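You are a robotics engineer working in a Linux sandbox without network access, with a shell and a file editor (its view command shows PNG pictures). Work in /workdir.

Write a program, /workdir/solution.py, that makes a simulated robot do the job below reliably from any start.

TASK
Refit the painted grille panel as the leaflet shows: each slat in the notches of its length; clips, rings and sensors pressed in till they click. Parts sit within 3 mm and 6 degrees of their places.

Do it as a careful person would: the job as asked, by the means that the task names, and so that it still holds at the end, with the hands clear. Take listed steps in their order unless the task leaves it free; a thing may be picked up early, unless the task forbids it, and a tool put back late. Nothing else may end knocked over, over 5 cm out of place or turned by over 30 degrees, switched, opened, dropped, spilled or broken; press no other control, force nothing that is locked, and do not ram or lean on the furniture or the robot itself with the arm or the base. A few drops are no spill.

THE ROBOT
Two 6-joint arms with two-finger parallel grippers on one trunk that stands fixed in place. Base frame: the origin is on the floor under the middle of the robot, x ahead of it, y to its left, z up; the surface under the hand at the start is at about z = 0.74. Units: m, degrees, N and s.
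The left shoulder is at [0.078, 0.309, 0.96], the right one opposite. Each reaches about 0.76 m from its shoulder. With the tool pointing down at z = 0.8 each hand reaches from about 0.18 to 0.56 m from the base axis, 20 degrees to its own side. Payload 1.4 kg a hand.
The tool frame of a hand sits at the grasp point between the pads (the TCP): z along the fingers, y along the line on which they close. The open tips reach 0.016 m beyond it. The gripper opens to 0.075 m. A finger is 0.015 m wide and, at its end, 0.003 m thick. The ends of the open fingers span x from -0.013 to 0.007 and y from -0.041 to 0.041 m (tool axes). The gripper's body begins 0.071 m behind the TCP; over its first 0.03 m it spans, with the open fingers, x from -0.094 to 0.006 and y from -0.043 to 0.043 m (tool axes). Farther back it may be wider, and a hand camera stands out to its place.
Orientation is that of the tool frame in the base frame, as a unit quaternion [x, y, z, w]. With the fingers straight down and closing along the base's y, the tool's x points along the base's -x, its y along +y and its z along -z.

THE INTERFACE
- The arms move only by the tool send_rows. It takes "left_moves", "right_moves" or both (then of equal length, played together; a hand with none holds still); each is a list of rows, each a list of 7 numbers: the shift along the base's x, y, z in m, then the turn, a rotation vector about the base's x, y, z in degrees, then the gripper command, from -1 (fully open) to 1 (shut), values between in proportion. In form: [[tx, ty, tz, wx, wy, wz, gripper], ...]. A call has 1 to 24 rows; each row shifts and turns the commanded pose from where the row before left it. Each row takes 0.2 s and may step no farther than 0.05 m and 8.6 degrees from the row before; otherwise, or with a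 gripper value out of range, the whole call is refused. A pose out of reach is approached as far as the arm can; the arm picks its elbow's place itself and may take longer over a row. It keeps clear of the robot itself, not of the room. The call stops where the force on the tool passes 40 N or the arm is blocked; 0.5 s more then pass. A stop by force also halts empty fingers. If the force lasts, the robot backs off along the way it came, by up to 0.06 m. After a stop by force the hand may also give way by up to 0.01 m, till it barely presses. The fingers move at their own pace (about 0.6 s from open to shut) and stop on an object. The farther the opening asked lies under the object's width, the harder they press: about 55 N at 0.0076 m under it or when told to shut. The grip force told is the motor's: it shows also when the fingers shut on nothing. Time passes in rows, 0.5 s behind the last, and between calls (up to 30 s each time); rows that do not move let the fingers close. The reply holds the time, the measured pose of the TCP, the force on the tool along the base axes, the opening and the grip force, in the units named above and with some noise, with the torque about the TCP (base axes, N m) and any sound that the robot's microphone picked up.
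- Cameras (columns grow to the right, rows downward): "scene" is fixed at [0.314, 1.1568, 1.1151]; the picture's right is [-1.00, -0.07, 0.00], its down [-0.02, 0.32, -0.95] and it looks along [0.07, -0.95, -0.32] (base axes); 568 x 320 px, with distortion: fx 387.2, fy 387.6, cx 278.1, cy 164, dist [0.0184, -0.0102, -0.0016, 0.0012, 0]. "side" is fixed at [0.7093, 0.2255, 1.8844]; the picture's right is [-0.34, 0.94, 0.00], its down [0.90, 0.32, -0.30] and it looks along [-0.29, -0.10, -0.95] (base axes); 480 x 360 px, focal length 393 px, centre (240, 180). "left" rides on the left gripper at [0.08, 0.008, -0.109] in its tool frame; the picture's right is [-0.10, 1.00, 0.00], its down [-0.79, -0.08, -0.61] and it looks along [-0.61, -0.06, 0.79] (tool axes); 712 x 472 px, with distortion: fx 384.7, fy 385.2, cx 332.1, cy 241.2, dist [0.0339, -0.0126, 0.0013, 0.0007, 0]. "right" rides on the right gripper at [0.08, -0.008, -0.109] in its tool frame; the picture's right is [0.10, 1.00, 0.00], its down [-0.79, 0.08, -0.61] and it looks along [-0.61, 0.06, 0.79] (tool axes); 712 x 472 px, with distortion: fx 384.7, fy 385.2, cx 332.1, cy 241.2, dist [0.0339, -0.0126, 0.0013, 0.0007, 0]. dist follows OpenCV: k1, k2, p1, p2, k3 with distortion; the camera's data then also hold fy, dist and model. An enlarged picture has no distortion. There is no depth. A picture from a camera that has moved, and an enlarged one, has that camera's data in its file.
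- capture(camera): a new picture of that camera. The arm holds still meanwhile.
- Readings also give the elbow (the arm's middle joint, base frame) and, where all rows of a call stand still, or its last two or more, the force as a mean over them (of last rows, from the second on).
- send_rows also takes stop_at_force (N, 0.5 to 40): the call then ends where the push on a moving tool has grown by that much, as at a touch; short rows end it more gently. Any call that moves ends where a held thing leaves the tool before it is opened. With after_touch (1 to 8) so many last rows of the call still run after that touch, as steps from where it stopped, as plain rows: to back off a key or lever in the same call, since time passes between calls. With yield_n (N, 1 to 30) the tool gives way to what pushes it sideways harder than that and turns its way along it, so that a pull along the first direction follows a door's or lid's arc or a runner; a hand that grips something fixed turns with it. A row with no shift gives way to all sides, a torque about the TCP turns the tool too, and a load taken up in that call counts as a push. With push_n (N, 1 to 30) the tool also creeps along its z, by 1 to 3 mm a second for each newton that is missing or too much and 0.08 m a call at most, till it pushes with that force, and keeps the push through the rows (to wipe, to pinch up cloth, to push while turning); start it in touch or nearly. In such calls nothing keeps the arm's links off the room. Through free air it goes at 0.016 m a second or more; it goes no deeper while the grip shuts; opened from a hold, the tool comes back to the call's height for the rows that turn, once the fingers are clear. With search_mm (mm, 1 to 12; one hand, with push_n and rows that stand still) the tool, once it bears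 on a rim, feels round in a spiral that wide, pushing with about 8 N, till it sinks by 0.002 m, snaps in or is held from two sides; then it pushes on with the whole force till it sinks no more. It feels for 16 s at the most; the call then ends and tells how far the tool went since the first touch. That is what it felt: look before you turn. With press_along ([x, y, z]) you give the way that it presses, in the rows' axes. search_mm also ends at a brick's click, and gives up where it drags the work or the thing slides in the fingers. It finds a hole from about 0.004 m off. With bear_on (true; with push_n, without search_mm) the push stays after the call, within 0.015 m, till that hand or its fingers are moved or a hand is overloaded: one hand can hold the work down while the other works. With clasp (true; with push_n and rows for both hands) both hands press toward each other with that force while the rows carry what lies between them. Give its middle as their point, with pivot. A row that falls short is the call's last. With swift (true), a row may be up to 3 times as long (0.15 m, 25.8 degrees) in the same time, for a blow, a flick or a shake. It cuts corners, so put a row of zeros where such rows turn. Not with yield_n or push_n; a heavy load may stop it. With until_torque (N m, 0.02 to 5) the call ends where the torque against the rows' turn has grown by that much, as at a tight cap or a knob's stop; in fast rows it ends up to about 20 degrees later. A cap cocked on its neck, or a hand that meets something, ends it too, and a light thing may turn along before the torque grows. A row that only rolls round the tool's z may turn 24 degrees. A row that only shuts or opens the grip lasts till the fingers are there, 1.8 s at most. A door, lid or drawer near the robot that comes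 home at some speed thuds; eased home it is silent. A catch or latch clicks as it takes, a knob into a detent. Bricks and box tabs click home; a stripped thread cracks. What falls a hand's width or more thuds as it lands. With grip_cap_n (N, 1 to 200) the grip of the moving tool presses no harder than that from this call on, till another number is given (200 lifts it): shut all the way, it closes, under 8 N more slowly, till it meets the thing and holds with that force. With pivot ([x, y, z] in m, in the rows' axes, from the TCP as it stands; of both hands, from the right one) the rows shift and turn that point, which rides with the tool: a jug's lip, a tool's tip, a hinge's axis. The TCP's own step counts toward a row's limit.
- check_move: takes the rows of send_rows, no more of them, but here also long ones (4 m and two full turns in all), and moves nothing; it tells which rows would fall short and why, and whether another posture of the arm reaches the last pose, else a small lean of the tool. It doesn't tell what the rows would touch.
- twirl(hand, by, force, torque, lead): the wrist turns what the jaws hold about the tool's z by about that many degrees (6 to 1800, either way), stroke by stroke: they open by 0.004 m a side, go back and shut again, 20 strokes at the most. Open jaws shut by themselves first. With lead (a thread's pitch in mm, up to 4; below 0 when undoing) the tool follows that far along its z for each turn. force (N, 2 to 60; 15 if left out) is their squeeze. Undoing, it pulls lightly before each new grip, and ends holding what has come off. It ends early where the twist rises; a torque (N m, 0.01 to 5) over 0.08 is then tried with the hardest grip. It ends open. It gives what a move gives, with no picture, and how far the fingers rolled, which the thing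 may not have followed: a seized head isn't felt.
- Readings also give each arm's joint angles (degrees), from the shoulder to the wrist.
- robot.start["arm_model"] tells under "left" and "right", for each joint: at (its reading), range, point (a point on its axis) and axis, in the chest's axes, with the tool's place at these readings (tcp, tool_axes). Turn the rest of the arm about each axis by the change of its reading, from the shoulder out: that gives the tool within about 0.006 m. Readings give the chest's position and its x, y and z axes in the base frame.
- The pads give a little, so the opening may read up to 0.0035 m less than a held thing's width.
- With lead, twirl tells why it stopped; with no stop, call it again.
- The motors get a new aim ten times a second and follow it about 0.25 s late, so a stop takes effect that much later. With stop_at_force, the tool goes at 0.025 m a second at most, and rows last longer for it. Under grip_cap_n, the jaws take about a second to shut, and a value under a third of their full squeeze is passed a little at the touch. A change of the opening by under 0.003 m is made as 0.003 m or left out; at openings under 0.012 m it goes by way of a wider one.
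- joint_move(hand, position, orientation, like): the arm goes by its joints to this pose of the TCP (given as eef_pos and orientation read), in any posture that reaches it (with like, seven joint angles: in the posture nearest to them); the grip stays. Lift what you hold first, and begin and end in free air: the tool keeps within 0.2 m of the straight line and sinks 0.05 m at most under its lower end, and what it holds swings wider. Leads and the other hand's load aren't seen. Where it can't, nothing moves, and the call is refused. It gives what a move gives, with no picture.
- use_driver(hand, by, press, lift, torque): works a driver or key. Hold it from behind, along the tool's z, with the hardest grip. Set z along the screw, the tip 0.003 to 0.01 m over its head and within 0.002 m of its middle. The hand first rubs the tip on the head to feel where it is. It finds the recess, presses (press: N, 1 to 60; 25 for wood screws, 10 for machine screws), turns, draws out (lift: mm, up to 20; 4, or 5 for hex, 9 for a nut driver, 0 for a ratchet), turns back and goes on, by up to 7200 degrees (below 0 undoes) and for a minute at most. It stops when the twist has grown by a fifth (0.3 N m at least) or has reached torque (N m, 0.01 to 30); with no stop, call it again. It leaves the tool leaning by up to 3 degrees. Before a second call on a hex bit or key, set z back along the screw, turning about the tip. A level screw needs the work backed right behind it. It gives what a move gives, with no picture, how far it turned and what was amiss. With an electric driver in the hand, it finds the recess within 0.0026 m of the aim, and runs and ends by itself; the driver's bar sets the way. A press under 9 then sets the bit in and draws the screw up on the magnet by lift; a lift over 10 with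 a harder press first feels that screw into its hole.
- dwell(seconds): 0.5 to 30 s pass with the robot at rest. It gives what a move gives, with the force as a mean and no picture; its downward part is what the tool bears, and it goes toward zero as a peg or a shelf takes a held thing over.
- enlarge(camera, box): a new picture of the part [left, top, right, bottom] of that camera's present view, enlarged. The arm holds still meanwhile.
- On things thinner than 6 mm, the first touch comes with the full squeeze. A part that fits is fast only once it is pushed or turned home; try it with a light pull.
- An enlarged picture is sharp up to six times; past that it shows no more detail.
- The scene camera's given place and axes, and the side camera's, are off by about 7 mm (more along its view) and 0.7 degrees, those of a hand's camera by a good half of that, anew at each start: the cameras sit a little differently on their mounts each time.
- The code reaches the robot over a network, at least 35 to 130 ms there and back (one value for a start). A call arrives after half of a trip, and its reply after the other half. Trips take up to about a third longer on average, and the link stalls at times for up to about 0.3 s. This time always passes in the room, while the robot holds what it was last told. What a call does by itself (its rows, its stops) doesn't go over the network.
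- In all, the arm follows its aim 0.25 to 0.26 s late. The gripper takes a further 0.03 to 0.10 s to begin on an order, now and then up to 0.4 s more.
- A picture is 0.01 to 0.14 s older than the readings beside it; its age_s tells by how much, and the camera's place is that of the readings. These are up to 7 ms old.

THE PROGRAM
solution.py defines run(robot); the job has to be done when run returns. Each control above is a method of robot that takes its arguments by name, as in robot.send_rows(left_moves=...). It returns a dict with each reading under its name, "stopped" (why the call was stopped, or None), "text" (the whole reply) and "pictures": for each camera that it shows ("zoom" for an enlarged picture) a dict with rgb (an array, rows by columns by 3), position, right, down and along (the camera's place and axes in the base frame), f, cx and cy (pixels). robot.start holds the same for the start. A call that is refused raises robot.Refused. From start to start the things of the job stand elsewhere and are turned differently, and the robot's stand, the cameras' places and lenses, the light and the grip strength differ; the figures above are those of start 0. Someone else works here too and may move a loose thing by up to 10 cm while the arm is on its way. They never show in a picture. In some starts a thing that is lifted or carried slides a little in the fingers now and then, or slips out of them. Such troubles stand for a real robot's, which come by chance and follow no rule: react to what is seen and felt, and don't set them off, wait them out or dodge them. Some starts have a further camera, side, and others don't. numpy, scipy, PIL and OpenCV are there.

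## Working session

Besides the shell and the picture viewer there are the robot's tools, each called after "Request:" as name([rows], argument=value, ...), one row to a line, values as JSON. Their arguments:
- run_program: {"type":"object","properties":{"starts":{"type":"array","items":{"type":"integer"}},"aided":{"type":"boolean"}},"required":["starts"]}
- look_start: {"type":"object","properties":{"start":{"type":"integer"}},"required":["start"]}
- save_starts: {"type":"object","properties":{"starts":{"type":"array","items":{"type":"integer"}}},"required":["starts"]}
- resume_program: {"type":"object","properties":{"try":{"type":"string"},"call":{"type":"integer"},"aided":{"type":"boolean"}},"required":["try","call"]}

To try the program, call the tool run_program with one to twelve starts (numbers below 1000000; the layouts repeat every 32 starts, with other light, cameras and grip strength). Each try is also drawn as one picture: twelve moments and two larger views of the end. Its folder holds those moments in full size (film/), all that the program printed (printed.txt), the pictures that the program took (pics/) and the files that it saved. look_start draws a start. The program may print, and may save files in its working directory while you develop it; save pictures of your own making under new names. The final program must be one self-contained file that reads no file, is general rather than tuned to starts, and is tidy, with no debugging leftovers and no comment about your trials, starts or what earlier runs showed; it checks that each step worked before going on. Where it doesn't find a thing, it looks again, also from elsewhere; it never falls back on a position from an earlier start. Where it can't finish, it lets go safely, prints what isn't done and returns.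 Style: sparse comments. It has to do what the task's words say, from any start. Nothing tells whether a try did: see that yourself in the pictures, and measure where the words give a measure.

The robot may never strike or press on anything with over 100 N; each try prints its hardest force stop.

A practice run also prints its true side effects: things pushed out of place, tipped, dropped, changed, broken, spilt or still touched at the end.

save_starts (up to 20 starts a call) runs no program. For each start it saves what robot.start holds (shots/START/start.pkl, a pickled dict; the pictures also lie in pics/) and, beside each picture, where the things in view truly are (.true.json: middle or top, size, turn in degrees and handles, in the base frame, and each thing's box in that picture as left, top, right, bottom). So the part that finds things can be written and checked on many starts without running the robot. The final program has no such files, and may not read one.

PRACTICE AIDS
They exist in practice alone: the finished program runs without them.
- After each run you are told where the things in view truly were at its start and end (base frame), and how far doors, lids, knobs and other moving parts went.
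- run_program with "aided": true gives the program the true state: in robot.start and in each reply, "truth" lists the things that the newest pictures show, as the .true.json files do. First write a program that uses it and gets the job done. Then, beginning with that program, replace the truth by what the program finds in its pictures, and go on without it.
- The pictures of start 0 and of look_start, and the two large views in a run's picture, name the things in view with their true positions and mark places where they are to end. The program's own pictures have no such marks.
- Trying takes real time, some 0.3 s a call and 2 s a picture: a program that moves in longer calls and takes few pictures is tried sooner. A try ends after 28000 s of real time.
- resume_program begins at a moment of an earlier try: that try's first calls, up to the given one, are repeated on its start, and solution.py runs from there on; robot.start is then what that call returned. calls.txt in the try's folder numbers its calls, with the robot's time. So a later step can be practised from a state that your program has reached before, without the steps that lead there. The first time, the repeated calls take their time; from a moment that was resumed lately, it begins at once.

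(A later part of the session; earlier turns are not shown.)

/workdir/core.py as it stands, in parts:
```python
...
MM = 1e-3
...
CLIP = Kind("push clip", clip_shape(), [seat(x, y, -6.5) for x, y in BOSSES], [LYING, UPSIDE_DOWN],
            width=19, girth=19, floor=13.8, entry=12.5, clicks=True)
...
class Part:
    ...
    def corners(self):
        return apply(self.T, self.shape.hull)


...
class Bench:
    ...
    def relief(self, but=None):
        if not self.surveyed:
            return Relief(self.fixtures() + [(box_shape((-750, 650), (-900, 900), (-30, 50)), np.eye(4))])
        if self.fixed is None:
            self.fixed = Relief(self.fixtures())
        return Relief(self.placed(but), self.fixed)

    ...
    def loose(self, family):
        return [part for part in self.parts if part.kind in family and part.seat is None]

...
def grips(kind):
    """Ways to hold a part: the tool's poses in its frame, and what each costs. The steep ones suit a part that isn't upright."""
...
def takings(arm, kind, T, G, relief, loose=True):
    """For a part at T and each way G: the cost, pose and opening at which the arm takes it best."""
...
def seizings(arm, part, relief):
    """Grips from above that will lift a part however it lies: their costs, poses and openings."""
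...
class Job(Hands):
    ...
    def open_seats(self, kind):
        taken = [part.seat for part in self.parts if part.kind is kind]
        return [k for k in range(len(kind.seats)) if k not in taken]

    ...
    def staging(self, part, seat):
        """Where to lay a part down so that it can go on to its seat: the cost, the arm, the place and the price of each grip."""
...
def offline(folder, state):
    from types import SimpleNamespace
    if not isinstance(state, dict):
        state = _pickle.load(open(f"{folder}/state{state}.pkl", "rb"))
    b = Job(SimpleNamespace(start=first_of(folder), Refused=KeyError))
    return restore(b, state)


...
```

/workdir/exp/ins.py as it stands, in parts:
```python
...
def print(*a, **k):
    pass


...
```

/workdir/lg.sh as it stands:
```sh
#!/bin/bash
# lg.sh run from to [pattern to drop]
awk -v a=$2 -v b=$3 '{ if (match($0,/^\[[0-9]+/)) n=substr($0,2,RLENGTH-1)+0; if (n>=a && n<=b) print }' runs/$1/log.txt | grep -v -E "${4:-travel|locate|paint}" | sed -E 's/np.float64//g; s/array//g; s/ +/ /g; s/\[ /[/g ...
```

View /workdir/tmp/a.png

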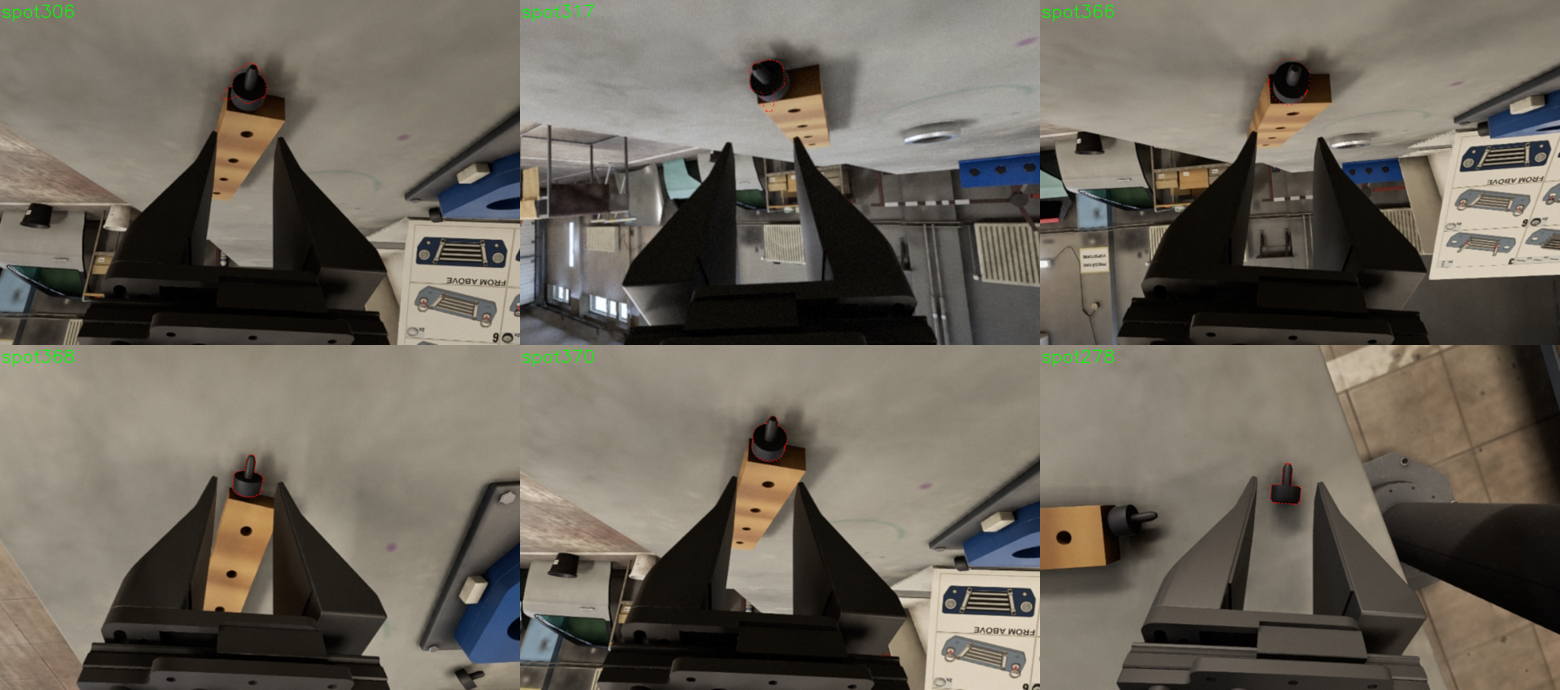

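```bash
cd /workdir && W=150 ./lg.sh 019_start102 451 900 "locate|paint|travel|sink|present|wider|found|staging" | grep -E "stock|RESCUE|TROUBLE|costs" | head -60; ls runs/019_start102/state*.pkl | head -20 | tr '\n' ' '
```

```text
[451 892s] TROUBLE a push clip wasn't gripped
[459 911s] stock [('push clip', 0.89, 137, -179), ('push clip', 0.55, 21, -99), ('fog light', 0.9, 125, -46), ('fog light', 0.76, -82, 281), ('fog lig
[459 911s] costs [[inf, inf]] 0 0 0
[459 911s] RESCUE push clip [inf inf] [21.0 -99.0 7.] -0.43
[459 911s] TROUBLE a push clip lies where it can't be taken
[465 930s] stock [('push clip', 0.92, 137, -179), ('push clip', 0.4, -27, -81), ('fog light', 0.9, 125, -46), ('fog light', 0.76, -82, 281), ('fog lig
[501 992s] stock [('push clip', 0.91, 137, -179), ('push clip', 0.4, -27, -81), ('fog light', 0.85, 125, -46), ('fog light', 0.78, -80, 280), ('fog li
[510 1021s] stock [('push clip', 0.91, 137, -179), ('push clip', 0.59, -1, -86), ('fog light', 0.9, 125, -46), ('fog light', 0.78, -80, 280), ('fog li
[510 1021s] costs [[inf, inf]] 0 0 0
[510 1021s] RESCUE push clip [9.6 11.3] [-1.0 -86.0 12.] -0.01
[525 1047s] TROUBLE a push clip wasn't gripped
[532 1064s] stock [('push clip', 0.91, 137, -179), ('push clip', 0.57, -3, -28), ('fog light', 0.9, 125, -46), ('fog light', 0.78, -80, 280), ('fog li
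[532 1064s] costs [[inf, inf]] 0 0 0
[532 1064s] RESCUE push clip [7.5 11.5] [-3.0 -28.0 10.] -0.46
[546 1088s] TROUBLE a push clip wasn't gripped
[553 1104s] stock [('push clip', 0.91, 137, -179), ('push clip', 0.61, -28, 27), ('fog light', 0.9, 125, -46), ('fog light', 0.78, -80, 280), ('fog li
[553 1104s] costs [[inf, inf]] 0 0 0
[553 1104s] RESCUE push clip [10.9 13.7] [-28.0 27.0 9.] -0.49
[565 1127s] TROUBLE a push clip wasn't gripped
[571 1140s] stock [('push clip', 0.91, 137, -179), ('push clip', 0.58, -116, 155), ('fog light', 0.9, 125, -46), ('fog light', 0.78, -80, 280), ('fog 
[571 1140s] costs [[inf, inf], [inf, inf]] 1 1 0
[573 1156s] TROUBLE a push clip isn't where it was
[579 1166s] stock [('push clip', 0.91, 137, -179), ('push clip', 0.58, -3, 81), ('fog light', 0.9, 125, -46), ('fog light', 0.78, -80, 280), ('fog lig
[579 1166s] costs [[inf, inf]] 0 0 0
[579 1166s] RESCUE push clip [inf inf] [-3.0 81.0 10.] -0.23
[579 1166s] TROUBLE a push clip lies where it can't be taken
[585 1190s] stock [('push clip', 0.91, 137, -179), ('push clip', 0.5, 25, 74), ('fog light', 0.9, 125, -46), ('fog light', 0.78, -80, 280), ('fog ligh
[621 1248s] stock [('push clip', 0.89, 139, -177), ('push clip', 0.5, 25, 74), ('fog light', 0.84, 125, -43), ('fog light', 0.81, -85, 280), ('fog lig
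[628 1269s] stock [('push clip', 0.89, 139, -177), ('push clip', 0.53, -26, 75), ('fog light', 0.84, 125, -43), ('fog light', 0.81, -85, 280), ('fog l
[628 1269s] costs [[inf, inf]] 0 0 0
[628 1269s] RESCUE push clip [inf inf] [-26.0 75.0 8.] -0.31
[628 1269s] TROUBLE a push clip lies where it can't be taken
[634 1290s] stock [('push clip', 0.89, 139, -177), ('push clip', 0.58, -3, 50), ('fog light', 0.84, 125, -43), ('fog light', 0.81, -85, 280), ('fog li
[634 1290s] costs [[inf, inf]] 0 0 0
[634 1290s] RESCUE push clip [7.5 inf] [-3.0 50.0 10.] -0.37
[643 1312s] TROUBLE a push clip wasn't gripped
[649 1325s] stock [('push clip', 0.89, 139, -177), ('push clip', 0.46, -109, 149), ('fog light', 0.86, 125, -43), ('fog light', 0.81, -85, 280), ('fog
[685 1384s] stock [('push clip', 0.87, 139, -177), ('push clip', 0.46, -109, 149), ('fog light', 0.84, 125, -43), ('fog light', 0.78, -85, 280), ('fog
[693 1407s] stock [('push clip', 0.87, 139, -177), ('push clip', 0.46, -109, 149), ('fog light', 0.84, 125, -43), ('fog light', 0.78, -85, 280), ('fog
[699 1429s] stock [('push clip', 0.87, 139, -177), ('push clip', 0.59, 23, 91), ('fog light', 0.86, 125, -43), ('fog light', 0.78, -85, 280), ('fog li
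[699 1429s] costs [[inf, inf]] 0 0 0
[699 1429s] RESCUE push clip [inf inf] [23.0 91.0 9.] -0.01
[699 1429s] TROUBLE a push clip lies where it can't be taken
[705 1446s] stock [('push clip', 0.87, 139, -177), ('push clip', 0.48, -1, 93), ('fog light', 0.87, 125, -43), ('fog light', 0.78, -85, 280), ('fog li
[741 1506s] stock [('push clip', 0.86, 138, -177), ('push clip', 0.48, -1, 93), ('fog light', 0.84, 125, -43), ('fog light', 0.79, -85, 280), ('fog li
[749 1529s] stock [('push clip', 0.86, 138, -177), ('push clip', 0.45, 21, 99), ('fog light', 0.84, 125, -44), ('fog light', 0.79, -85, 280), ('fog li
[755 1550s] stock [('push clip', 0.86, 138, -177), ('push clip', 0.36, 21, 99), ('fog light', 0.84, 125, -44), ('fog light', 0.79, -85, 280), ('fog li
[762 1573s] stock [('push clip', 0.86, 138, -177), ('push clip', 0.51, -25, 7), ('fog light', 0.93, 125, -42), ('fog light', 0.79, -85, 280), ('fog li
[762 1573s] costs [[inf, inf]] 0 0 0
[762 1573s] RESCUE push clip [9.7 9.1] [-25.0 7.0 6.] 0.35
[770 1595s] TROUBLE a push clip can't be reached as planned
[770 1595s] costs [[9.7, 9.8]] 0 0 0
[774 1609s] TROUBLE a push clip can't be reached as planned
[774 1609s] costs [[inf, inf]] 0 0 0
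[774 1609s] RESCUE push clip [4.9 7.3] [-7.0 5.0 6.] 0.4
[784 1622s] TROUBLE a push clip wasn't gripped
[790 1632s] stock [('push clip', 0.86, 138, -177), ('push clip', 0.48, 22, 29), ('fog light', 0.93, 125, -42), ('fog light', 0.79, -85, 280), ('fog li
[826 1692s] stock [('push clip', 0.9, 138, -177), ('push clip', 0.48, 22, 29), ('fog light', 0.84, 125, -43), ('fog light', 0.77, -85, 280), ('fog lig
[834 1714s] stock [('push clip', 0.96, 138, -176), ('push clip', 0.38, 22, 29), ('fog light', 0.84, 125, -41), ('fog light', 0.77, -85, 280), ('fog li
[841 1737s] stock [('push clip', 0.96, 138, -176), ('push clip', 0.53, -9, 93), ('fog light', 0.84, 125, -41), ('fog light', 0.77, -85, 280), ('fog li
runs/019_start102/state1013.pkl runs/019_start102/state1043.pkl runs/019_start102/state1071.pkl runs/019_start102/state1101.pkl runs/019_start102/state113.pkl runs/019_start102/state1133.pkl runs/019_start102/state1159.pkl runs/019_start102/state142.pkl runs/019_start102/state172.pkl runs/019_start102/state200.pkl runs/019_start102/state242.pkl runs/019_start102/state275.pkl runs/019_start102/state303.pkl runs/019_start102/state306.pkl runs/019_start102/state317.pkl runs/019_start102/state366.pkl runs/019_start102/state368.pkl runs/019_start102/state370.pkl runs/019_start102/state451.pkl runs/019_start102/state459.pkl 
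```

View /workdir/runs/019_start102/film.png

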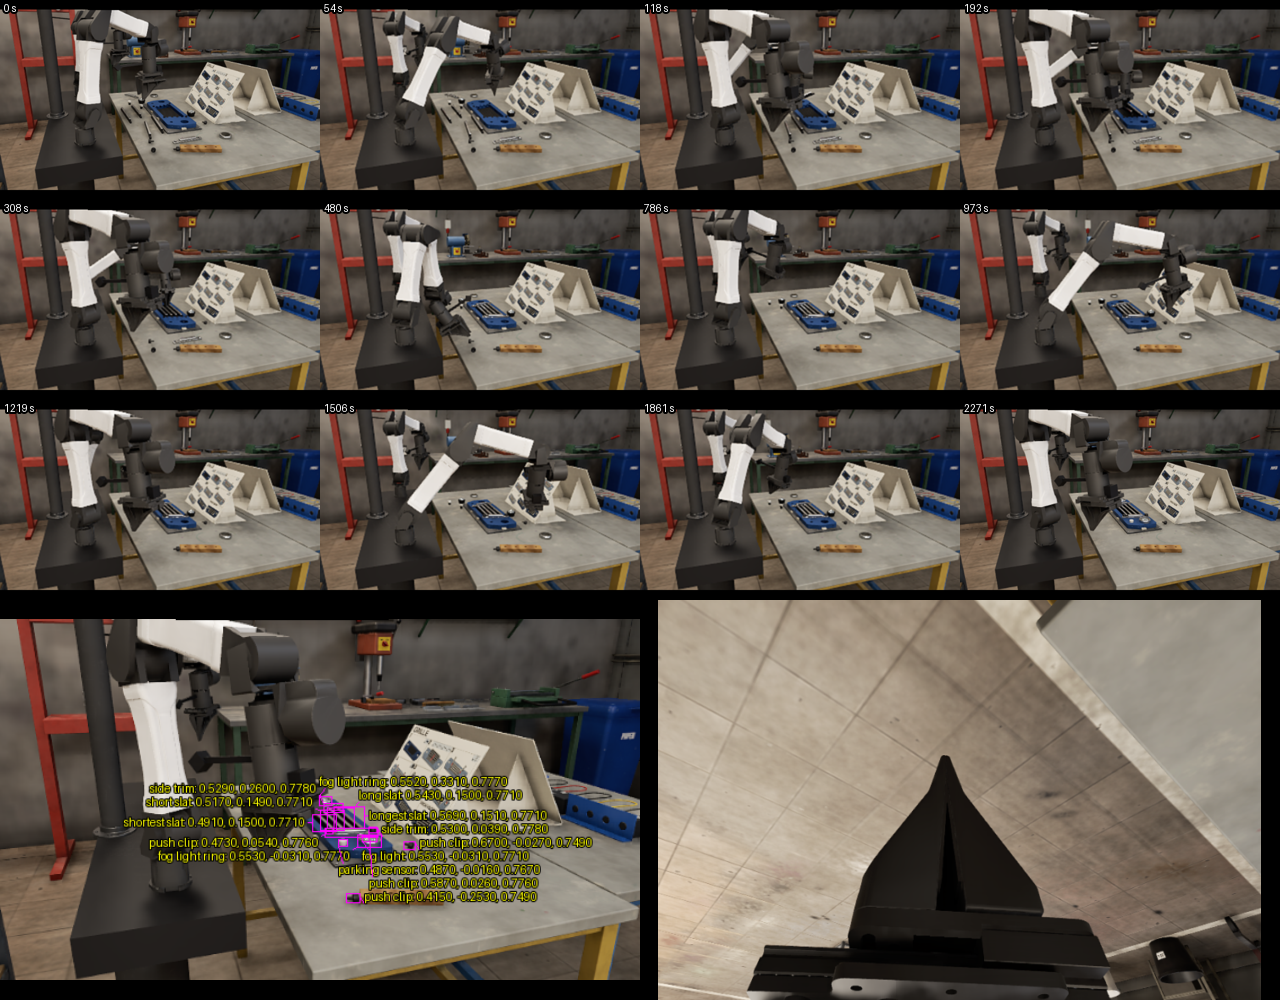

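```bash
cd /workdir && cat > t52.py <<'E'
from core import *
import core,sys
core.note=lambda *a: print(*a)
np.set_printoptions(suppress=True)
b=offline('runs/019_start102',303)
for p in b.loose([CLIP]):
    print(p.middle/MM,p.T[:3,2].round(2),p.score)
    G,own=grips(CLIP)
    print([takings(a,CLIP,p.T,G,b.relief())[0].min() for a in b.arms],[seizings(a,p,b.relief())[0].min() for a in b.arms])
    print(b.staging(p,b.open_seats(CLIP)[0])[0])
print([ (s.corners[0]/MM).round() for s,_ in b.blocks], b.leaflet)
E
python3 t52.py; W=190 ./lg.sh 019_start103 50 480 "locate|paint|travel|sink|present|wider|stock" | grep -n "" | sed -n '1,400p' | grep -v -E "slat|truth" | cut -d: -f2- | sed -n '30,150p'
```

```text
[ 139.60708503 -176.32609943  -20.4684254 ] [ 0.6 -0.8 -0. ] 0.8874614834785461
[np.float64(inf), np.float64(inf)] [np.float64(inf), np.float64(3.890474158190032)]
staging left 288 inf 2.0 [-226. -191.]
staging right 288 inf 2.0 [-226. -191.]
inf
[-114.57262215 -404.86637307  -20.51359866] [ 0.98 -0.19  0.01] 0.8602683776617049
[np.float64(5.605189282338351), np.float64(1.2)] [np.float64(8.060300288537075), np.float64(2.368567655805413)]
staging left 288 10.3 2.0 [-220.   32.]
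staging right 288 4.8 2.0 [-226. -191.]
4.805401164554194
[array([[  58., -476.,  -30.],
       [  58., -476.,   -8.],
       [-103., -420.,  -30.],
       [-103., -420.,   -8.],
       [ -91., -383.,  -30.],
       [ -91., -383.,   -8.],
       [  70., -440.,  -30.],
       [  70., -440.,   -8.]]), array([[-124., -627.,  -30.],
       [-124., -627.,   -8.],
       [-124., -615.,  -30.],
       [-124., -615.,   -8.],
       [  84., -615.,  -30.],
       [  84., -615.,   -8.],
       [  84., -627.,  -30.],
       [  84., -627.,   -8.]])] [[ 0.99770794  0.04992903 -0.04567219  0.20135123]
 [-0.04998056  0.99875019  0.00001382  0.01476894]
 [ 0.0456158   0.00226893  0.99895648 -0.02870082]
 [ 0.          0.          0.          1.        ]]
[183 344s] at part [-0.5 0.3 -0.8 0.2 0.1 -0.1]
[184 345s] gripped 17.0
[185 346s] TROUBLE a side trim slipped out of the fingers
[191 356s] found [('side trim', False, 0.86, (0.86, 1.0, 118), [-178.0, 363.0, -22.0], 179), ('side trim', False, 0.5, (0.5, 1.0, 119), [-329.0, 486.0, -22.0], 180), ('side trim', False, 0.4
[191 356s] costs [[inf, inf], [2.2, 2.0]] 1 1 1
[191 356s] take right side trim cost 2.0 tilt (30, 0, 83) miss [200.1 226.4 -187.1 8.1 -28.3 134.9]
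[194 368s] spot side trim 0.82 (0.82, 1.0, 138) moved [-1.4 1.4 -0.6] True
[194 368s] take right side trim cost 2.0 tilt (30, 1, 82) miss [3.0 -0.9 -1.5 0.3 0.8 -0.3]
[197 372s] at part [0.3 -0.1 0.2 0.1 -0.2 -0.]
[198 373s] gripped 16.7
[200 374s] SLID? 0.35 65 0.4 64
[200 374s] SLID? 0.35 65 0.71 99
[200 374s] hold 0.71 99 [8.0 -0.0 15.1 -0.9 4.0 0.5] width 18.3 True
[200 374s] put 0.0 (34, -1, -13)
[201 375s] TROUBLE a side trim slipped out of the fingers
[208 388s] found [('side trim', False, 0.94, (0.94, 1.0, 104), [-162.0, -336.0, -22.0], 180), ('side trim', True, 0.49, (0.53, 1.0, 184, 0.41, 168, 0.57), [-85.0, -174.0, -19.0], 5), ('side 
[208 388s] costs [[inf, inf], [inf, inf]] 0 0 0
[208 388s] staging left 144 inf 1.8 [40.0 380.]
[208 388s] staging right 144 inf 1.8 [40.0 380.]
[208 388s] RESCUE side trim [0.9 0.2] [-162.0 -336.0 -22.] -1.0
[208 388s] take right side trim cost 0.2 tilt (0, 0, 84) miss [28.2 -16.5 -138.2 -0.6 -0.5 74.5]
[210 403s] spot side trim 0.55 (0.55, 1.0, 108) moved [-0.2 -4.5 -0.2] True
[210 403s] take right side trim cost 0.2 tilt (0, 0, 84) miss [-2.0 -1.9 -1.3 0.0 0.1 -0.8]
[215 408s] at part [-0.2 0.7 0.7 0.1 0.1 0.2]
[216 409s] gripped 21.1
[218 410s] SLID? 0.45 47 0.46 47
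[218 410s] SLID? 0.45 47 0.63 46
[218 410s] hold 0.45 47 [1.1 -0.5 0.0 -0.1 -0.0 0.6] width 21.1 True
[218 410s] meeting 5.6
[223 424s] offered 0.8 125 [1.3 8.8 -2.2 0.2 -0.7 -1.7]
[225 425s] offered 0.78 123 [0.1 0.3 0.0 0.1 -0.1 -1.]
[228 428s] taken over 0.0
[230 431s] TROUBLE a side trim wasn't taken over
[237 448s] TROUBLE a side trim was put back
[244 463s] found [('side trim', False, 0.9, (0.9, 1.0, 113), [-141.0, -245.0, -22.0], 180), ('side trim', False, 0.5, (0.5, 1.0, 119), [-274.0, -146.0, -22.0], 180), ('side trim', False, 0.4
[244 463s] costs [[inf, inf], [inf, inf]] 0 0 0
[244 463s] staging left 144 inf 1.8 [40.0 380.]
[244 463s] staging right 144 inf 1.8 [40.0 380.]
[244 463s] RESCUE side trim [1.3 1.2] [-141.0 -245.0 -22.] -1.0
[244 463s] take right side trim cost 1.2 tilt (0, 0, -37) miss [34.3 20.6 -138.4 -0.5 -0.6 -105.4]
[246 477s] spot side trim 0.52 (0.52, 1.0, 67) moved [-5.8 7.4 -0.2] True
[246 477s] take right side trim cost 1.2 tilt (0, 0, -36) miss [-1.6 7.8 0.2 -0.1 0.2 0.8]
[250 481s] at part [0.4 -0.3 0.7 -0.2 0.0 -0.1]
[251 482s] gripped 21.1
[253 484s] SLID? 0.55 51 0.55 51
[253 484s] SLID? 0.55 51 0.93 54
[253 484s] hold 0.93 54 [-6.5 -0.2 8.4 0.1 0.3 0.7] width 21.1 True
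[253 484s] meeting 4.9
[257 496s] offered 0.9 105 [1.1 3.0 -0.3 -0.0 0.1 -0.5]
[259 498s] offered 0.87 93 [-1.2 0.2 0.3 0.2 -0.4 -0.9]
[262 501s] taken over 0.0
[264 504s] TROUBLE a side trim wasn't taken over
[271 522s] TROUBLE a side trim was put back
[278 536s] found [('side trim', False, 0.95, (0.95, 1.0, 107), [-199.0, -192.0, -22.0], 180), ('side trim', False, 0.5, (0.5, 1.0, 100), [-277.0, -193.0, -22.0], 180), ('side trim', False, 0
[278 536s] costs [[inf, inf], [inf, inf]] 0 0 0
[278 536s] staging left 144 inf 1.8 [40.0 380.]
[278 536s] staging right 144 inf 1.8 [40.0 380.]
[278 536s] RESCUE side trim [0.2 0.2] [-199.0 -192.0 -22.] -1.0
[278 536s] take right side trim cost 0.2 tilt (0, 0, 84) miss [18.9 14.7 -138.1 0.2 -0.5 26.8]
[280 547s] spot side trim 0.39 (0.39, 1.0, 108) moved [1.4 -11.7 -0.5] True
[280 547s] TROUBLE a side trim isn't where it was
[286 557s] found [('side trim', False, 0.9, (0.9, 1.0, 132), [-198.0, -193.0, -22.0], 0), ('side trim', True, 0.46, (0.46, 1.0, 283, 1.0, 272, 0.47), [-91.0, -120.0, -5.0], 3), ('side trim',
[286 557s] costs [[2.0, 2.0], [inf, inf]] 0 0 0
[286 557s] take left side trim cost 2.0 tilt (30, 0, -96) miss [139.4 -541.6 -186.3 -15.0 -34.4 -144.7]
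[290 574s] spot side trim 0.92 (0.92, 1.0, 138) moved [0.0 -0.2 1.] True
[290 574s] take left side trim cost 2.0 tilt (30, -1, -96) miss [0.5 -2.2 2.3 -0.2 0.7 -0.2]
[293 577s] at part [0.0 -0.3 -0.2 -0.1 -0.3 0.1]
[294 578s] gripped 16.7
[296 579s] hold 0.65 75 [-1.9 0.3 0.0 -0.1 0.0 0.] width 16.7 False
[296 579s] put 1.2 (30, 0, 14)
[299 587s] hold 0.82 75 [0.1 -0.1 0.1 -0.0 0.1 0.1] width 16.7 True
[301 588s] hold 0.85 76 [-0.0 -0.1 0.1 -0.0 0.1 0.1] width 16.7 True
[304 595s] ENTERED side trim [1.7 -0.2 2.] [-2.3 -0.1 0.4 -0.1 0.1 0.4] [-3.5 0.7 3.9]
[307 610s] HEIGHT side trim 0.1 [1.1 -0.2 0.2 -0.0 -0.1 0.4] [0.2 -0.3 7.4]
[315 623s] SITS side trim [(0.84, 266, (1.0)), (0.84, 266, (1.0))] 1.0 [True, True]
[315 623s] costs [[inf]] 0 0 0
[315 623s] staging left 144 inf 1.8 [-140.0 -280.]
[315 623s] staging right 144 inf 1.8 [-140.0 -280.]
[315 623s] RESCUE side trim [0.2 inf] [-178.0 363.0 -22.] -1.0
[315 623s] take left side trim cost 0.2 tilt (0, 0, 75) miss [-177.5 192.0 -94.3 0.2 13.5 151.1]
[317 630s] spot side trim 0.64 (0.64, 1.0, 108) moved [-1.0 3.0 -2.] False
[317 630s] take left side trim cost 0.2 tilt (0, 0, 75) miss [-2.1 5.1 -3.7 0.1 -0.3 0.4]
[319 633s] at part [-0.1 -0.5 0.7 -0.0 0.2 -0.2]
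[320 634s] gripped 20.8
[322 635s] SLID? 0.57 45 0.59 45
[322 635s] SLID? 0.57 45 0.75 47
[322 635s] hold 0.57 45 [0.7 0.1 0.2 0.1 -0.0 -0.8] width 20.8 False
[322 635s] meeting 5.6
[327 652s] offered 0.86 124 [2.4 -3.5 -5.7 -1.3 -0.4 1.4]
[329 653s] offered 0.83 122 [-0.8 -0.7 0.9 0.0 -0.3 1.2]
[331 655s] taken over 0.0
[333 658s] TROUBLE a side trim wasn't taken over
[340 677s] TROUBLE a side trim was put back
[347 692s] found [('side trim', False, 0.94, (0.94, 1.0, 114), [-140.0, 359.0, -22.0], 180), ('side trim', False, 0.5, (0.5, 1.0, 102), [-120.0, 370.0, -22.0], 180), ('side trim', False, 0.3
[347 692s] costs [[inf]] 0 0 0
[347 692s] staging left 144 inf 1.8 [-140.0 -280.]
[347 692s] staging right 144 inf 1.8 [-140.0 -280.]
[347 692s] RESCUE side trim [0.2 inf] [-140.0 359.0 -22.] -1.0
[347 692s] take left side trim cost 0.2 tilt (0, 0, 105) miss [40.7 -96.4 -125.7 -5.1 13.1 166.]
[350 706s] spot side trim 0.67 (0.67, 1.0, 108) moved [1.8 -1.4 -3.] False
[350 706s] take left side trim cost 0.2 tilt (0, 0, 105) miss [0.3 -1.2 -4.2 0.0 -0.1 -0.2]
[352 708s] at part [-0.2 -0.3 -0.4 0.1 0.1 0.4]
[353 709s] gripped 21.1
[355 711s] SLID? 0.55 44 0.55 44
[355 711s] SLID? 0.55 44 0.79 44
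[355 711s] hold 0.79 44 [-3.5 -0.3 7.5 -0.0 0.5 -0.7] width 21.1 False
[355 711s] meeting 3.5
[361 729s] offered 0.77 119 [5.1 3.3 -10.2 -1.3 0.1 0.9]
[363 731s] offered 0.76 122 [-0.7 0.2 1.8 1.1 -1.1 2.5]
[367 735s] taken over 20.5
[378 758s] TROUBLE a side trim was put back
[385 773s] found [('side trim', False, 0.99, (0.99, 1.0, 101), [-100.0, -321.0, -22.0], 180), ('side trim', False, 0.55, (0.55, 1.0, 107), [-32.0, -362.0, -22.0], 180), ('side trim', True, 0
[385 773s] costs [[inf]] 0 0 0
[385 773s] staging left 144 inf 1.8 [-140.0 -280.]
[385 773s] staging right 144 inf 1.8 [-140.0 -280.]
[385 773s] RESCUE side trim [inf 1.2] [-100.0 -321.0 -22.] -1.0
[385 773s] take right side trim cost 1.2 tilt (0, 0, 28) miss [18.2 -3.2 -137.8 -0.2 -0.5 18.]
[387 786s] spot side trim 0.93 (0.93, 1.0, 108) moved [0.8 1.1 -0.5] True
[387 786s] take right side trim cost 1.2 tilt (0, 0, 29) miss [0.2 1.5 -0.5 -0.1 0.4 -0.2]
[390 789s] at part [0.7 0.1 0.5 0.0 -0.3 -0.1]
[391 790s] gripped 21.1
```

```bash
cd /workdir && W=150 ./lg.sh 019_start103 180 560 "locate|paint|travel|sink|present|wider|stock|staging|costs|take |at part|SLID" | grep -E "truth|TROUBLE|found|taken" | cut -c1-130 | head -70; python3 sh.py 019_start103 tmp/a.png 4 400 spot210:c spot246:c spot280:c spot290:c hold218 hold253 hold259 hold363 spot317:c spot350:c spot387:c hold200; sed -n '/^def trim_shape/,/^def clip_shape/p' src/b_shapes.py
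```

```text
[185 346s] TROUBLE a side trim slipped out of the fingers
[185 346s] truth-est [17.9 -15.8 -25.3] z 0.748 tilt 0 est 0.5 yaw -1.7
[191 356s] found [('side trim', False, 0.86, (0.86, 1.0, 118), [-178.0, 363.0, -22.0], 179), ('side trim', False, 0.5, (0.5, 1.0, 
[200 374s] truth-est [-7.3 -13.1 2.3] z 0.754 tilt 22 est 5.1 yaw -4.4
[201 375s] TROUBLE a side trim slipped out of the fingers
[201 375s] truth-est [-17.4 -11.3 -7.] z 0.748 tilt 0 est 5.0 yaw -0.2
[208 388s] found [('side trim', False, 0.94, (0.94, 1.0, 104), [-162.0, -336.0, -22.0], 180), ('side trim', True, 0.49, (0.53, 1.0
[218 410s] truth-est [-2.6 -5.2 -0.6] z 0.772 tilt 0 est 179.2 yaw -1.1
[228 428s] taken over 0.0
[230 431s] TROUBLE a side trim wasn't taken over
[237 448s] TROUBLE a side trim was put back
[237 448s] truth-est [3.0 -11.0 -0.] z 0.748 tilt 0 est 179.3 yaw -1.1
[244 463s] found [('side trim', False, 0.9, (0.9, 1.0, 113), [-141.0, -245.0, -22.0], 180), ('side trim', False, 0.5, (0.5, 1.0, 1
[253 484s] truth-est [2.0 -10.1 10.1] z 0.77 tilt 0 est 179.1 yaw -0.8
[262 501s] taken over 0.0
[264 504s] TROUBLE a side trim wasn't taken over
[271 522s] TROUBLE a side trim was put back
[271 522s] truth-est [3.9 -8.1 0.7] z 0.748 tilt 0 est 179.3 yaw -1.2
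[278 536s] found [('side trim', False, 0.95, (0.95, 1.0, 107), [-199.0, -192.0, -22.0], 180), ('side trim', False, 0.5, (0.5, 1.0,
[280 547s] TROUBLE a side trim isn't where it was
[280 547s] truth-est [3.3 -10.7 1.4] z 0.748 tilt 0 est 179.6 yaw -1.2
[286 557s] found [('side trim', False, 0.9, (0.9, 1.0, 132), [-198.0, -193.0, -22.0], 0), ('side trim', True, 0.46, (0.46, 1.0, 28
[296 579s] truth-est [1.3 -9.1 -0.] z 0.77 tilt 0 est 1.6 yaw -2.3
[299 587s] truth-est [9.8 -13.9 3.] z 0.801 tilt 9 est 8.1 yaw -1.6
[301 588s] truth-est [10.3 -14.0 2.8] z 0.797 tilt 9 est 8.3 yaw -1.2
[304 595s] truth-est [9.9 -14.2 1.9] z 0.787 tilt 7 est 8.4 yaw -1.7
[307 610s] truth-est [9.6 -13.9 3.7] z 0.778 tilt 0 est 0.4 yaw -1.7
[315 623s] truth-est [10.7 -14.2 3.9] z 0.778 tilt 0 est 0.5 yaw -1.3
[322 635s] truth-est [19.0 -9.3 1.6] z 0.771 tilt 0 est 179.5 yaw -3.0
[331 655s] taken over 0.0
[333 658s] TROUBLE a side trim wasn't taken over
[340 677s] TROUBLE a side trim was put back
[340 677s] truth-est [18.6 -13.0 2.7] z 0.748 tilt 0 est 179.2 yaw -3.1
[347 692s] found [('side trim', False, 0.94, (0.94, 1.0, 114), [-140.0, 359.0, -22.0], 180), ('side trim', False, 0.5, (0.5, 1.0, 
[355 711s] truth-est [18.4 -14.5 10.] z 0.77 tilt 0 est 179.2 yaw -1.3
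[367 735s] taken over 20.5
[378 758s] TROUBLE a side trim was put back
[385 773s] found [('side trim', False, 0.99, (0.99, 1.0, 101), [-100.0, -321.0, -22.0], 180), ('side trim', False, 0.55, (0.55, 1.
[393 792s] truth-est [-1.4 -10.7 3.2] z 0.77 tilt 180 est 179.0 yaw -1.4
[404 810s] taken over 16.7
[415 834s] TROUBLE a side trim was put back
[415 834s] truth-est [6.2 -4.7 2.] z 0.748 tilt 0 est 0.3 yaw -2.2
[421 846s] found [('side trim', False, 0.99, (0.99, 1.0, 101), [-198.0, -78.0, -22.0], 180), ('side trim', True, 0.53, (0.52, 1.0,
[431 871s] truth-est [5.1 -8.6 10.2] z 0.77 tilt 0 est 178.9 yaw -0.2
[441 888s] taken over 0.0
[443 891s] TROUBLE a side trim wasn't taken over
[450 907s] TROUBLE a side trim was put back
[450 907s] truth-est [0.9 -9.5 2.1] z 0.748 tilt 0 est 179.3 yaw -0.8
[457 923s] found [('side trim', False, 0.84, (0.84, 1.0, 114), [-139.0, -245.0, -22.0], 180), ('side trim', False, 0.5, (0.5, 1.0,
[466 944s] truth-est [8.1 -14.5 3.4] z 0.771 tilt 0 est 179.3 yaw -1.0
[475 961s] taken over 0.0
[477 964s] TROUBLE a side trim wasn't taken over
[483 978s] TROUBLE a side trim was put back
[483 978s] truth-est [6.8 -14.1 2.4] z 0.748 tilt 0 est 179.5 yaw -2.0
[490 994s] found [('side trim', False, 0.94, (0.94, 1.0, 100), [-156.0, -283.0, -22.0], 180), ('side trim', True, 0.54, (0.51, 1.0
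[500 1016s] truth-est [0.4 -9.8 11.1] z 0.772 tilt 0 est 179.3 yaw -1.9
[509 1034s] taken over 0.0
[511 1036s] TROUBLE a side trim wasn't taken over
[517 1050s] TROUBLE a side trim was put back
[517 1050s] truth-est [-0.6 -10.7 3.4] z 0.748 tilt 0 est 179.5 yaw -2.0
[517 1050s] FAILED a side trim can't be found or fitted
[520 1059s] TROUBLE a push clip can't be reached as planned
[529 1072s] truth-est [-2.5 -15.9 2.9] z 0.771 tilt 90 est 91.3 yaw 
[532 1079s] truth-est [4.6 -6.5 0.8] z 0.772 tilt 89 est 90.0 yaw 
[547 1100s] truth-est [3.8 -8.4 -0.1] z 0.773 tilt 90 est 90.9 yaw 
[550 1108s] truth-est [7.1 -12.7 3.9] z 0.795 tilt 1 est 1.0 yaw 
[556 1117s] truth-est [5.9 -14.0 3.2] z 0.777 tilt 0 est 0.5 yaw 
[560 1122s] truth-est [4.4 -12.2 5.2] z 0.777 tilt 0 est 0.6 yaw 
def trim_shape():
    s = Shape()
    s.prism([(x * a, y * b) for x in (1, -1) for y in (1, -1) for a, b in ((71, 7.4), (67.4, 11))], 0, 6, CHROME)
    for side in (1, -1):
        for z in (0, 6):
            s.line((-65, side * 11, z), (65, side * 11, z), 6)
            s.line((side * 71, -5, z), (side * 71, 5, z), 3)
            s.circle(6.6, z, 16, (side * 58.75, 0))
    for k, (x, y) in enumerate(((1, 1), (-1, 1), (-1, -1), (1, -1))):
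        s.circle(6, 6, 2, (x * 65, y * 5), (k * np.pi / 2, (k + 1) * np.pi / 2))
    s.bar((-40, 40), (-8.75, 8.75), (6, 16), CHROME, 8, 2.0, skip=[-UP])
    return s.done()


def turned_shape(profile, tones, rims, flanks):
    """A body of revolution from (radius, height) pairs."""
    s = Shape()
    for (low, high), tone in zip(profile, tones):
        s.drum(*low, *high, tone)
    for r, z in rims:
        s.circle(r, z, int(np.clip(3 * r, 8, 36)))
    for r, low, high in flanks:
        s.flanks(r, low, high, 1.4 if r < 12 else 2.5)
    return s.done()


def clip_shape():
```

View /workdir/tmp/a.png

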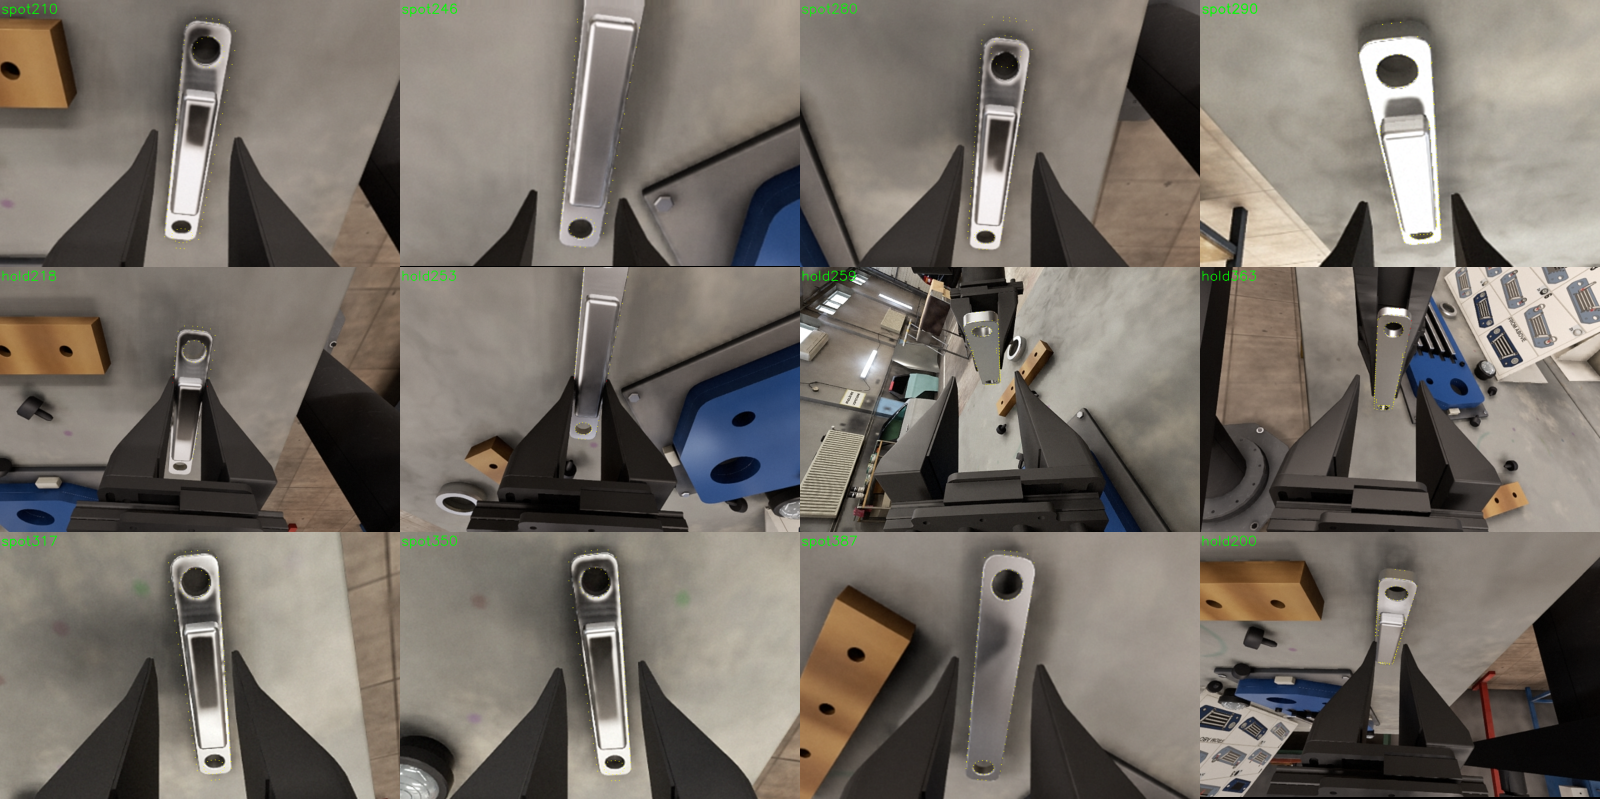

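```bash
cd /workdir && sed -n '/^def clip_shape/,/^def hand_shape/p' src/b_shapes.py | head -70; n=$(grep -m1 "ring can't be reached" runs/019_start104/log.txt | sed -E 's/^\[([0-9]+).*/\1/'); W=170 ./lg.sh 019_start104 $((n-6)) 640 "locate|paint|travel|sink|present|wider|stock|SLID|dip" | head -90
```

```text
def clip_shape():
    return turned_shape([((1.8, 0), (3, 3)), ((3, 3), (3, 14)), ((9.5, 14), (9.5, 23.6)), ((9.5, 23.6), (7.7, 25))], [DARK] * 4,
                        [(1.8, 0), (3, 3), (9.5, 14), (9.5, 23.6), (7.7, 25)], [(3, 3, 14), (9.5, 14, 23.6)])


def fog_shape():
    return turned_shape([((19, 0), (20.4, 1.6)), ((20.4, 1.6), (20.4, 16)), ((24, 16), (24, 24.6)), ((24, 24.6), (22.4, 26.1)),
                         ((18.5, 26.1), (13, 31)), ((13, 31), (4, 34))], [DARK] * 4 + [CHROME] * 2,
                        [(19, 0), (20.4, 1.6), (24, 16), (24, 24.6), (22.4, 26.1), (18.5, 26.1)], [(20.4, 1.6, 16), (24, 16, 24.6)])


def sensor_shape():
    return turned_shape([((7, 0), (7.5, 1)), ((7.5, 1), (7.5, 16)), ((11, 16), (11, 25)), ((11, 25), (9.7, 26))], [DARK] * 2 + [WHITE] * 2,
                        [(7, 0), (7.5, 1), (11, 16), (11, 25)], [(7.5, 1, 16), (11, 16, 25)])


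def ring_shape():
    s = Shape()
    for k in range(12):
        for section in (((25.7, 0), (29, 0), (29, 10), (25.7, 10)), ((20.5, 10), (29, 10), (29, 11), (27.3, 14), (20.5, 14))):
            s.solid([(r * np.cos(a), r * np.sin(a), z) for r, z in section for a in (k * np.pi / 6, (k + 1) * np.pi / 6)], CHROME)
    for r, z in ((29, 0), (29, 10.6), (27.3, 14), (19.8, 14), (19.8, 10), (24.8, 0)):
        s.circle(r, z, 36)
    s.flanks(29, 0, 10.6, 2.5)
    return s.done()


def box_shape(x, y, z):
    s = Shape()
    s.solid(list(itertools.product(x, y, z)))
    return s.done()


def leaflet_shape():
    s = Shape()
    lean = np.array([np.sin(35 * DEG), 0, np.cos(35 * DEG)])
    corners = [up * lean + (0, y, 2) for up, y in ((0, -212), (0, 212), (298, 212), (298, -212))]
    s.solid(corners + [(x, y, 0) for x in (0, 171) for y in (-215, 215)])
    for k in range(4):
        s.line(corners[k - 1], corners[k], 14)
    return s.done()


def stand_shape():
    """The beam that carries the arms, and their upper links, in the base frame."""
    s = Shape()
    s.prism([(x, y) for x in (-120, 163) for y in (-435, 435)], 800, 863, DARK)
    for y in (-300, 300):
        s.drum(80, 863, 80, 1100, DARK, (60, y))
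    return s.done()


# A finger in its tool frame, from the tip up: z, x of its back edge, thickness. Its front edge is at x = 6.3.
FINGER = ((16, -7.3, 2.9), (-11.9, -30, 7.7), (-34.7, -52, 17.2), (-48, -76, 28), (-52, -94, 30), (-71, -94, 30))


def hand_shape(width):
[451 772s] pushed [-2.2 2.5 -4.2 1.6 0.3 -0.1] False [-2.7 -2.6 10.6]
[452 774s] heard snap
[452 774s] pushed [-3.3 2.4 -8.6 2.5 0.9 0.] True [-4.8 -6.9 24.2]
[452 774s] truth-est [11.5 -0.2 1.9] z 0.777 tilt 0 est 0.6 yaw 
[454 776s] costs [[2.0]] 0 0 0
[454 776s] take left fog light ring cost 2.0 tilt (51, 0, -10) miss [547.2 -109.5 -186.7 20.6 -47.0 -60.9]
[457 786s] spot fog light ring 0.67 (0.67, 1.0, 139) moved [6.1 -2.7 -0.5] False
[457 786s] TROUBLE a fog light ring can't be reached as planned
[457 786s] costs [[inf]] 0 0 0
[457 786s] staging left 24 inf 0.2 [-180.0 -160.]
[457 786s] staging right 24 inf 0.2 [-180.0 -160.]
[457 786s] RESCUE fog light ring [9.9 inf] [230.0 213.0 -23.] 1.0
[457 786s] take left fog light ring cost 9.9 tilt (50, 8, -30) miss [5.8 -6.9 -1.1 7.4 -2.1 -10.3]
[459 789s] spot fog light ring 0.65 (0.65, 1.0, 137) moved [2.2 -4.5 1.7] False
[459 789s] take left fog light ring cost 10.0 tilt (50, 8, -30) miss [3.0 -4.9 3.1 0.4 -0.2 -0.4]
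[463 793s] at part [-0.3 -0.1 0.1 -0.2 0.0 -0.2]
[464 795s] gripped 56.5
[466 796s] hold 0.82 106 [-0.9 0.0 0.8 -0.1 0.0 0.1] width 56.5 False
[466 796s] truth-est [8.1 -0.3 4.5] z 0.768 tilt 0 est 0.5 yaw 
[472 804s] TROUBLE a fog light ring was put back
[472 804s] truth-est [8.0 0.7 3.9] z 0.747 tilt 0 est 0.0 yaw 
[478 810s] found [('fog light', False, 0.73, (0.73, 1.0, 152), [228.0, 210.0, -23.0], 0), ('fog light', True, 0.65, (0.58, 1.0, 382, 1.0, 381, 0.67), [205.0, 94.0, 33.0],
[478 810s] costs [[6.6]] 0 0 0
[478 810s] take left fog light ring cost 6.6 tilt (51, 0, -20) miss [95.6 65.2 -100.7 1.7 -21.1 -44.9]
[480 818s] spot fog light ring 0.66 (0.66, 1.0, 137) moved [10.6 -3.8 3.7] False
[480 818s] TROUBLE a fog light ring can't be reached as planned
[480 818s] costs [[inf]] 0 0 0
[480 818s] staging left 24 inf 0.2 [-180.0 -160.]
[480 818s] staging right 24 inf 0.2 [-180.0 -160.]
[480 818s] RESCUE fog light ring [14.1 inf] [238.0 207.0 -23.] 1.0
[480 818s] take left fog light ring cost 14.1 tilt (50, 8, -30) miss [8.7 -10.9 3.1 7.5 -2.3 -0.8]
[482 822s] spot fog light ring 0.66 (0.66, 1.0, 142) moved [-1.6 -0.6 3.4] False
[482 822s] take left fog light ring cost 13.7 tilt (50, 8, -30) miss [-0.6 0.3 -0.7 0.2 0.0 0.3]
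[485 825s] at part [-0.1 0.9 0.7 -0.2 -0.1 -0.1]
[486 827s] gripped 56.5
[488 828s] hold 0.82 104 [-0.3 -0.1 0.7 -0.1 0.0 0.1] width 56.5 False
[488 828s] truth-est [6.9 0.7 6.] z 0.771 tilt 0 est 0.1 yaw 
[493 835s] TROUBLE a fog light ring was put back
[493 835s] truth-est [6.2 2.9 2.8] z 0.747 tilt 0 est 0.2 yaw 
[499 841s] found [('fog light', False, 0.37, (0.37, 1.0, 154), [238.0, 204.0, -23.0], 180), ('fog light', True, 0.36, (0.32, 1.0, 422, 1.0, 420, 0.37), [182.0, 75.0, 15.0
[502 850s] SHORT None
[533 892s] costs [[inf]] 0 0 0
[533 892s] staging left 24 inf 0.2 [-180.0 -160.]
[533 892s] staging right 24 inf 0.2 [-180.0 -160.]
[533 892s] RESCUE fog light ring [13.0 inf] [232.0 209.0 -23.] 1.0
[533 892s] take left fog light ring cost 13.0 tilt (50, 8, -30) miss [554.6 -119.9 -187.4 24.7 -48.1 -73.7]
[536 906s] spot fog light ring 0.68 (0.68, 1.0, 140) moved [3.5 -0.6 0.] False
[536 906s] take left fog light ring cost 13.4 tilt (50, 8, -30) miss [4.9 -0.8 -2.9 0.5 0.3 -0.2]
[540 910s] at part [-0.3 0.2 -0.9 0.3 0.1 0.2]
[541 911s] gripped 55.6
[543 913s] hold 0.74 101 [-3.7 0.6 0.5 -0.2 0.4 0.3] width 55.6 False
[543 913s] truth-est [8.9 -0.5 2.7] z 0.767 tilt 0 est 1.1 yaw 
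[549 925s] TROUBLE a fog light ring was put back
[549 925s] truth-est [16.1 -2.0 0.1] z 0.747 tilt 0 est 0.5 yaw 
[556 938s] found [('fog light', False, 0.71, (0.71, 1.0, 162), [-117.0, 297.0, -23.0], 0)]
[556 938s] costs [[0.4]] 0 0 0
[556 938s] take left fog light ring cost 0.4 tilt (0, 0, 0) miss [34.4 14.6 -141.4 0.4 -0.2 -23.8]
[558 942s] spot fog light ring 0.73 (0.73, 1.0, 166) moved [0.4 0.1 0.7] True
[558 942s] take left fog light ring cost 0.4 tilt (0, 0, 2) miss [0.0 0.3 -0.9 0.1 -0.2 2.5]
[561 946s] at part [-0.5 -0.3 0.2 -0.1 -0.0 -0.1]
[562 947s] gripped 56.9
[564 948s] hold 0.66 151 [-0.3 -0.0 0.3 0.1 -0.6 -0.] width 56.9 True
[564 948s] truth-est [14.4 0.3 2.2] z 0.77 tilt 0 est 0.3 yaw 
[564 948s] put 0.2 (0, 0, 70)
[566 953s] hold 0.72 149 [-0.0 -0.0 -0.0 0.1 -0.0 0.] width 56.9 True
[566 953s] truth-est [14.1 -0.8 3.5] z 0.796 tilt 1 est 0.8 yaw 
[573 962s] HEIGHT fog light ring 2.9
[573 962s] truth-est [13.6 -0.9 2.9] z 0.78 tilt 1 est 0.5 yaw 
[575 964s] push left 0.2 (0, 0, 70)
[577 966s] SITS fog light ring [(0.67, 150, (1.9)), (0.67, 150, (2.0))] 0.35 [True]
[577 966s] truth-est [13.8 -1.3 4.5] z 0.778 tilt 0 est 0.7 yaw 
[581 974s] SITS fog light ring [(0.68, 311, (1.6)), (0.69, 310, (1.7))] 1.0 [True, True]
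[581 974s] truth-est [13.9 -1.3 4.6] z 0.778 tilt 0 est 0.7 yaw 
[587 982s] heard snap
[587 982s] pushed [0.2 -1.4 -2.9 -0.7 -0.3 0.2] True [3.7 1.8 17.4]
[587 982s] truth-est [13.9 -0.3 3.6] z 0.777 tilt 1 est 0.7 yaw 
[589 984s] costs [[0.8, 0.8], [0.5, 0.5]] 1 1 0
[589 984s] take left parking sensor cost 0.5 tilt (21, 0, 18) miss [-61.1 334.4 -23.9 14.7 -15.1 -50.8]
[591 988s] spot parking sensor 0.81 (0.81, 1.0, 98) moved [1.5 0.0 0.6] False
[591 988s] take left parking sensor cost 0.5 tilt (21, 0, 17) miss [3.2 -1.6 0.7 0.6 -0.5 -1.2]
[596 992s] at part [0.6 0.4 1.0 0.3 -0.1 0.]
[597 993s] gripped 20.3
[599 994s] hold 0.9 70 [0.4 0.0 -0.5 -0.3 -0.7 0.1] width 20.3 False
[599 994s] truth-est [18.3 -1.6 3.] z 0.776 tilt 0 est 0.5 yaw 
[599 994s] put 0.0 (20, 0, 0)
[602 1005s] hold 0.78 71 [-0.0 0.0 0.0 0.1 0.3 -0.] width 20.3 True
[602 1005s] truth-est [11.9 -0.1 1.1] z 0.794 tilt 1 est 1.1 yaw 
[610 1017s] HEIGHT parking sensor 2.1
[610 1017s] truth-est [12.0 -0.0 0.4] z 0.768 tilt 1 est 0.6 yaw 
[612 1019s] push left 0.1 (0, 0, 70)
```

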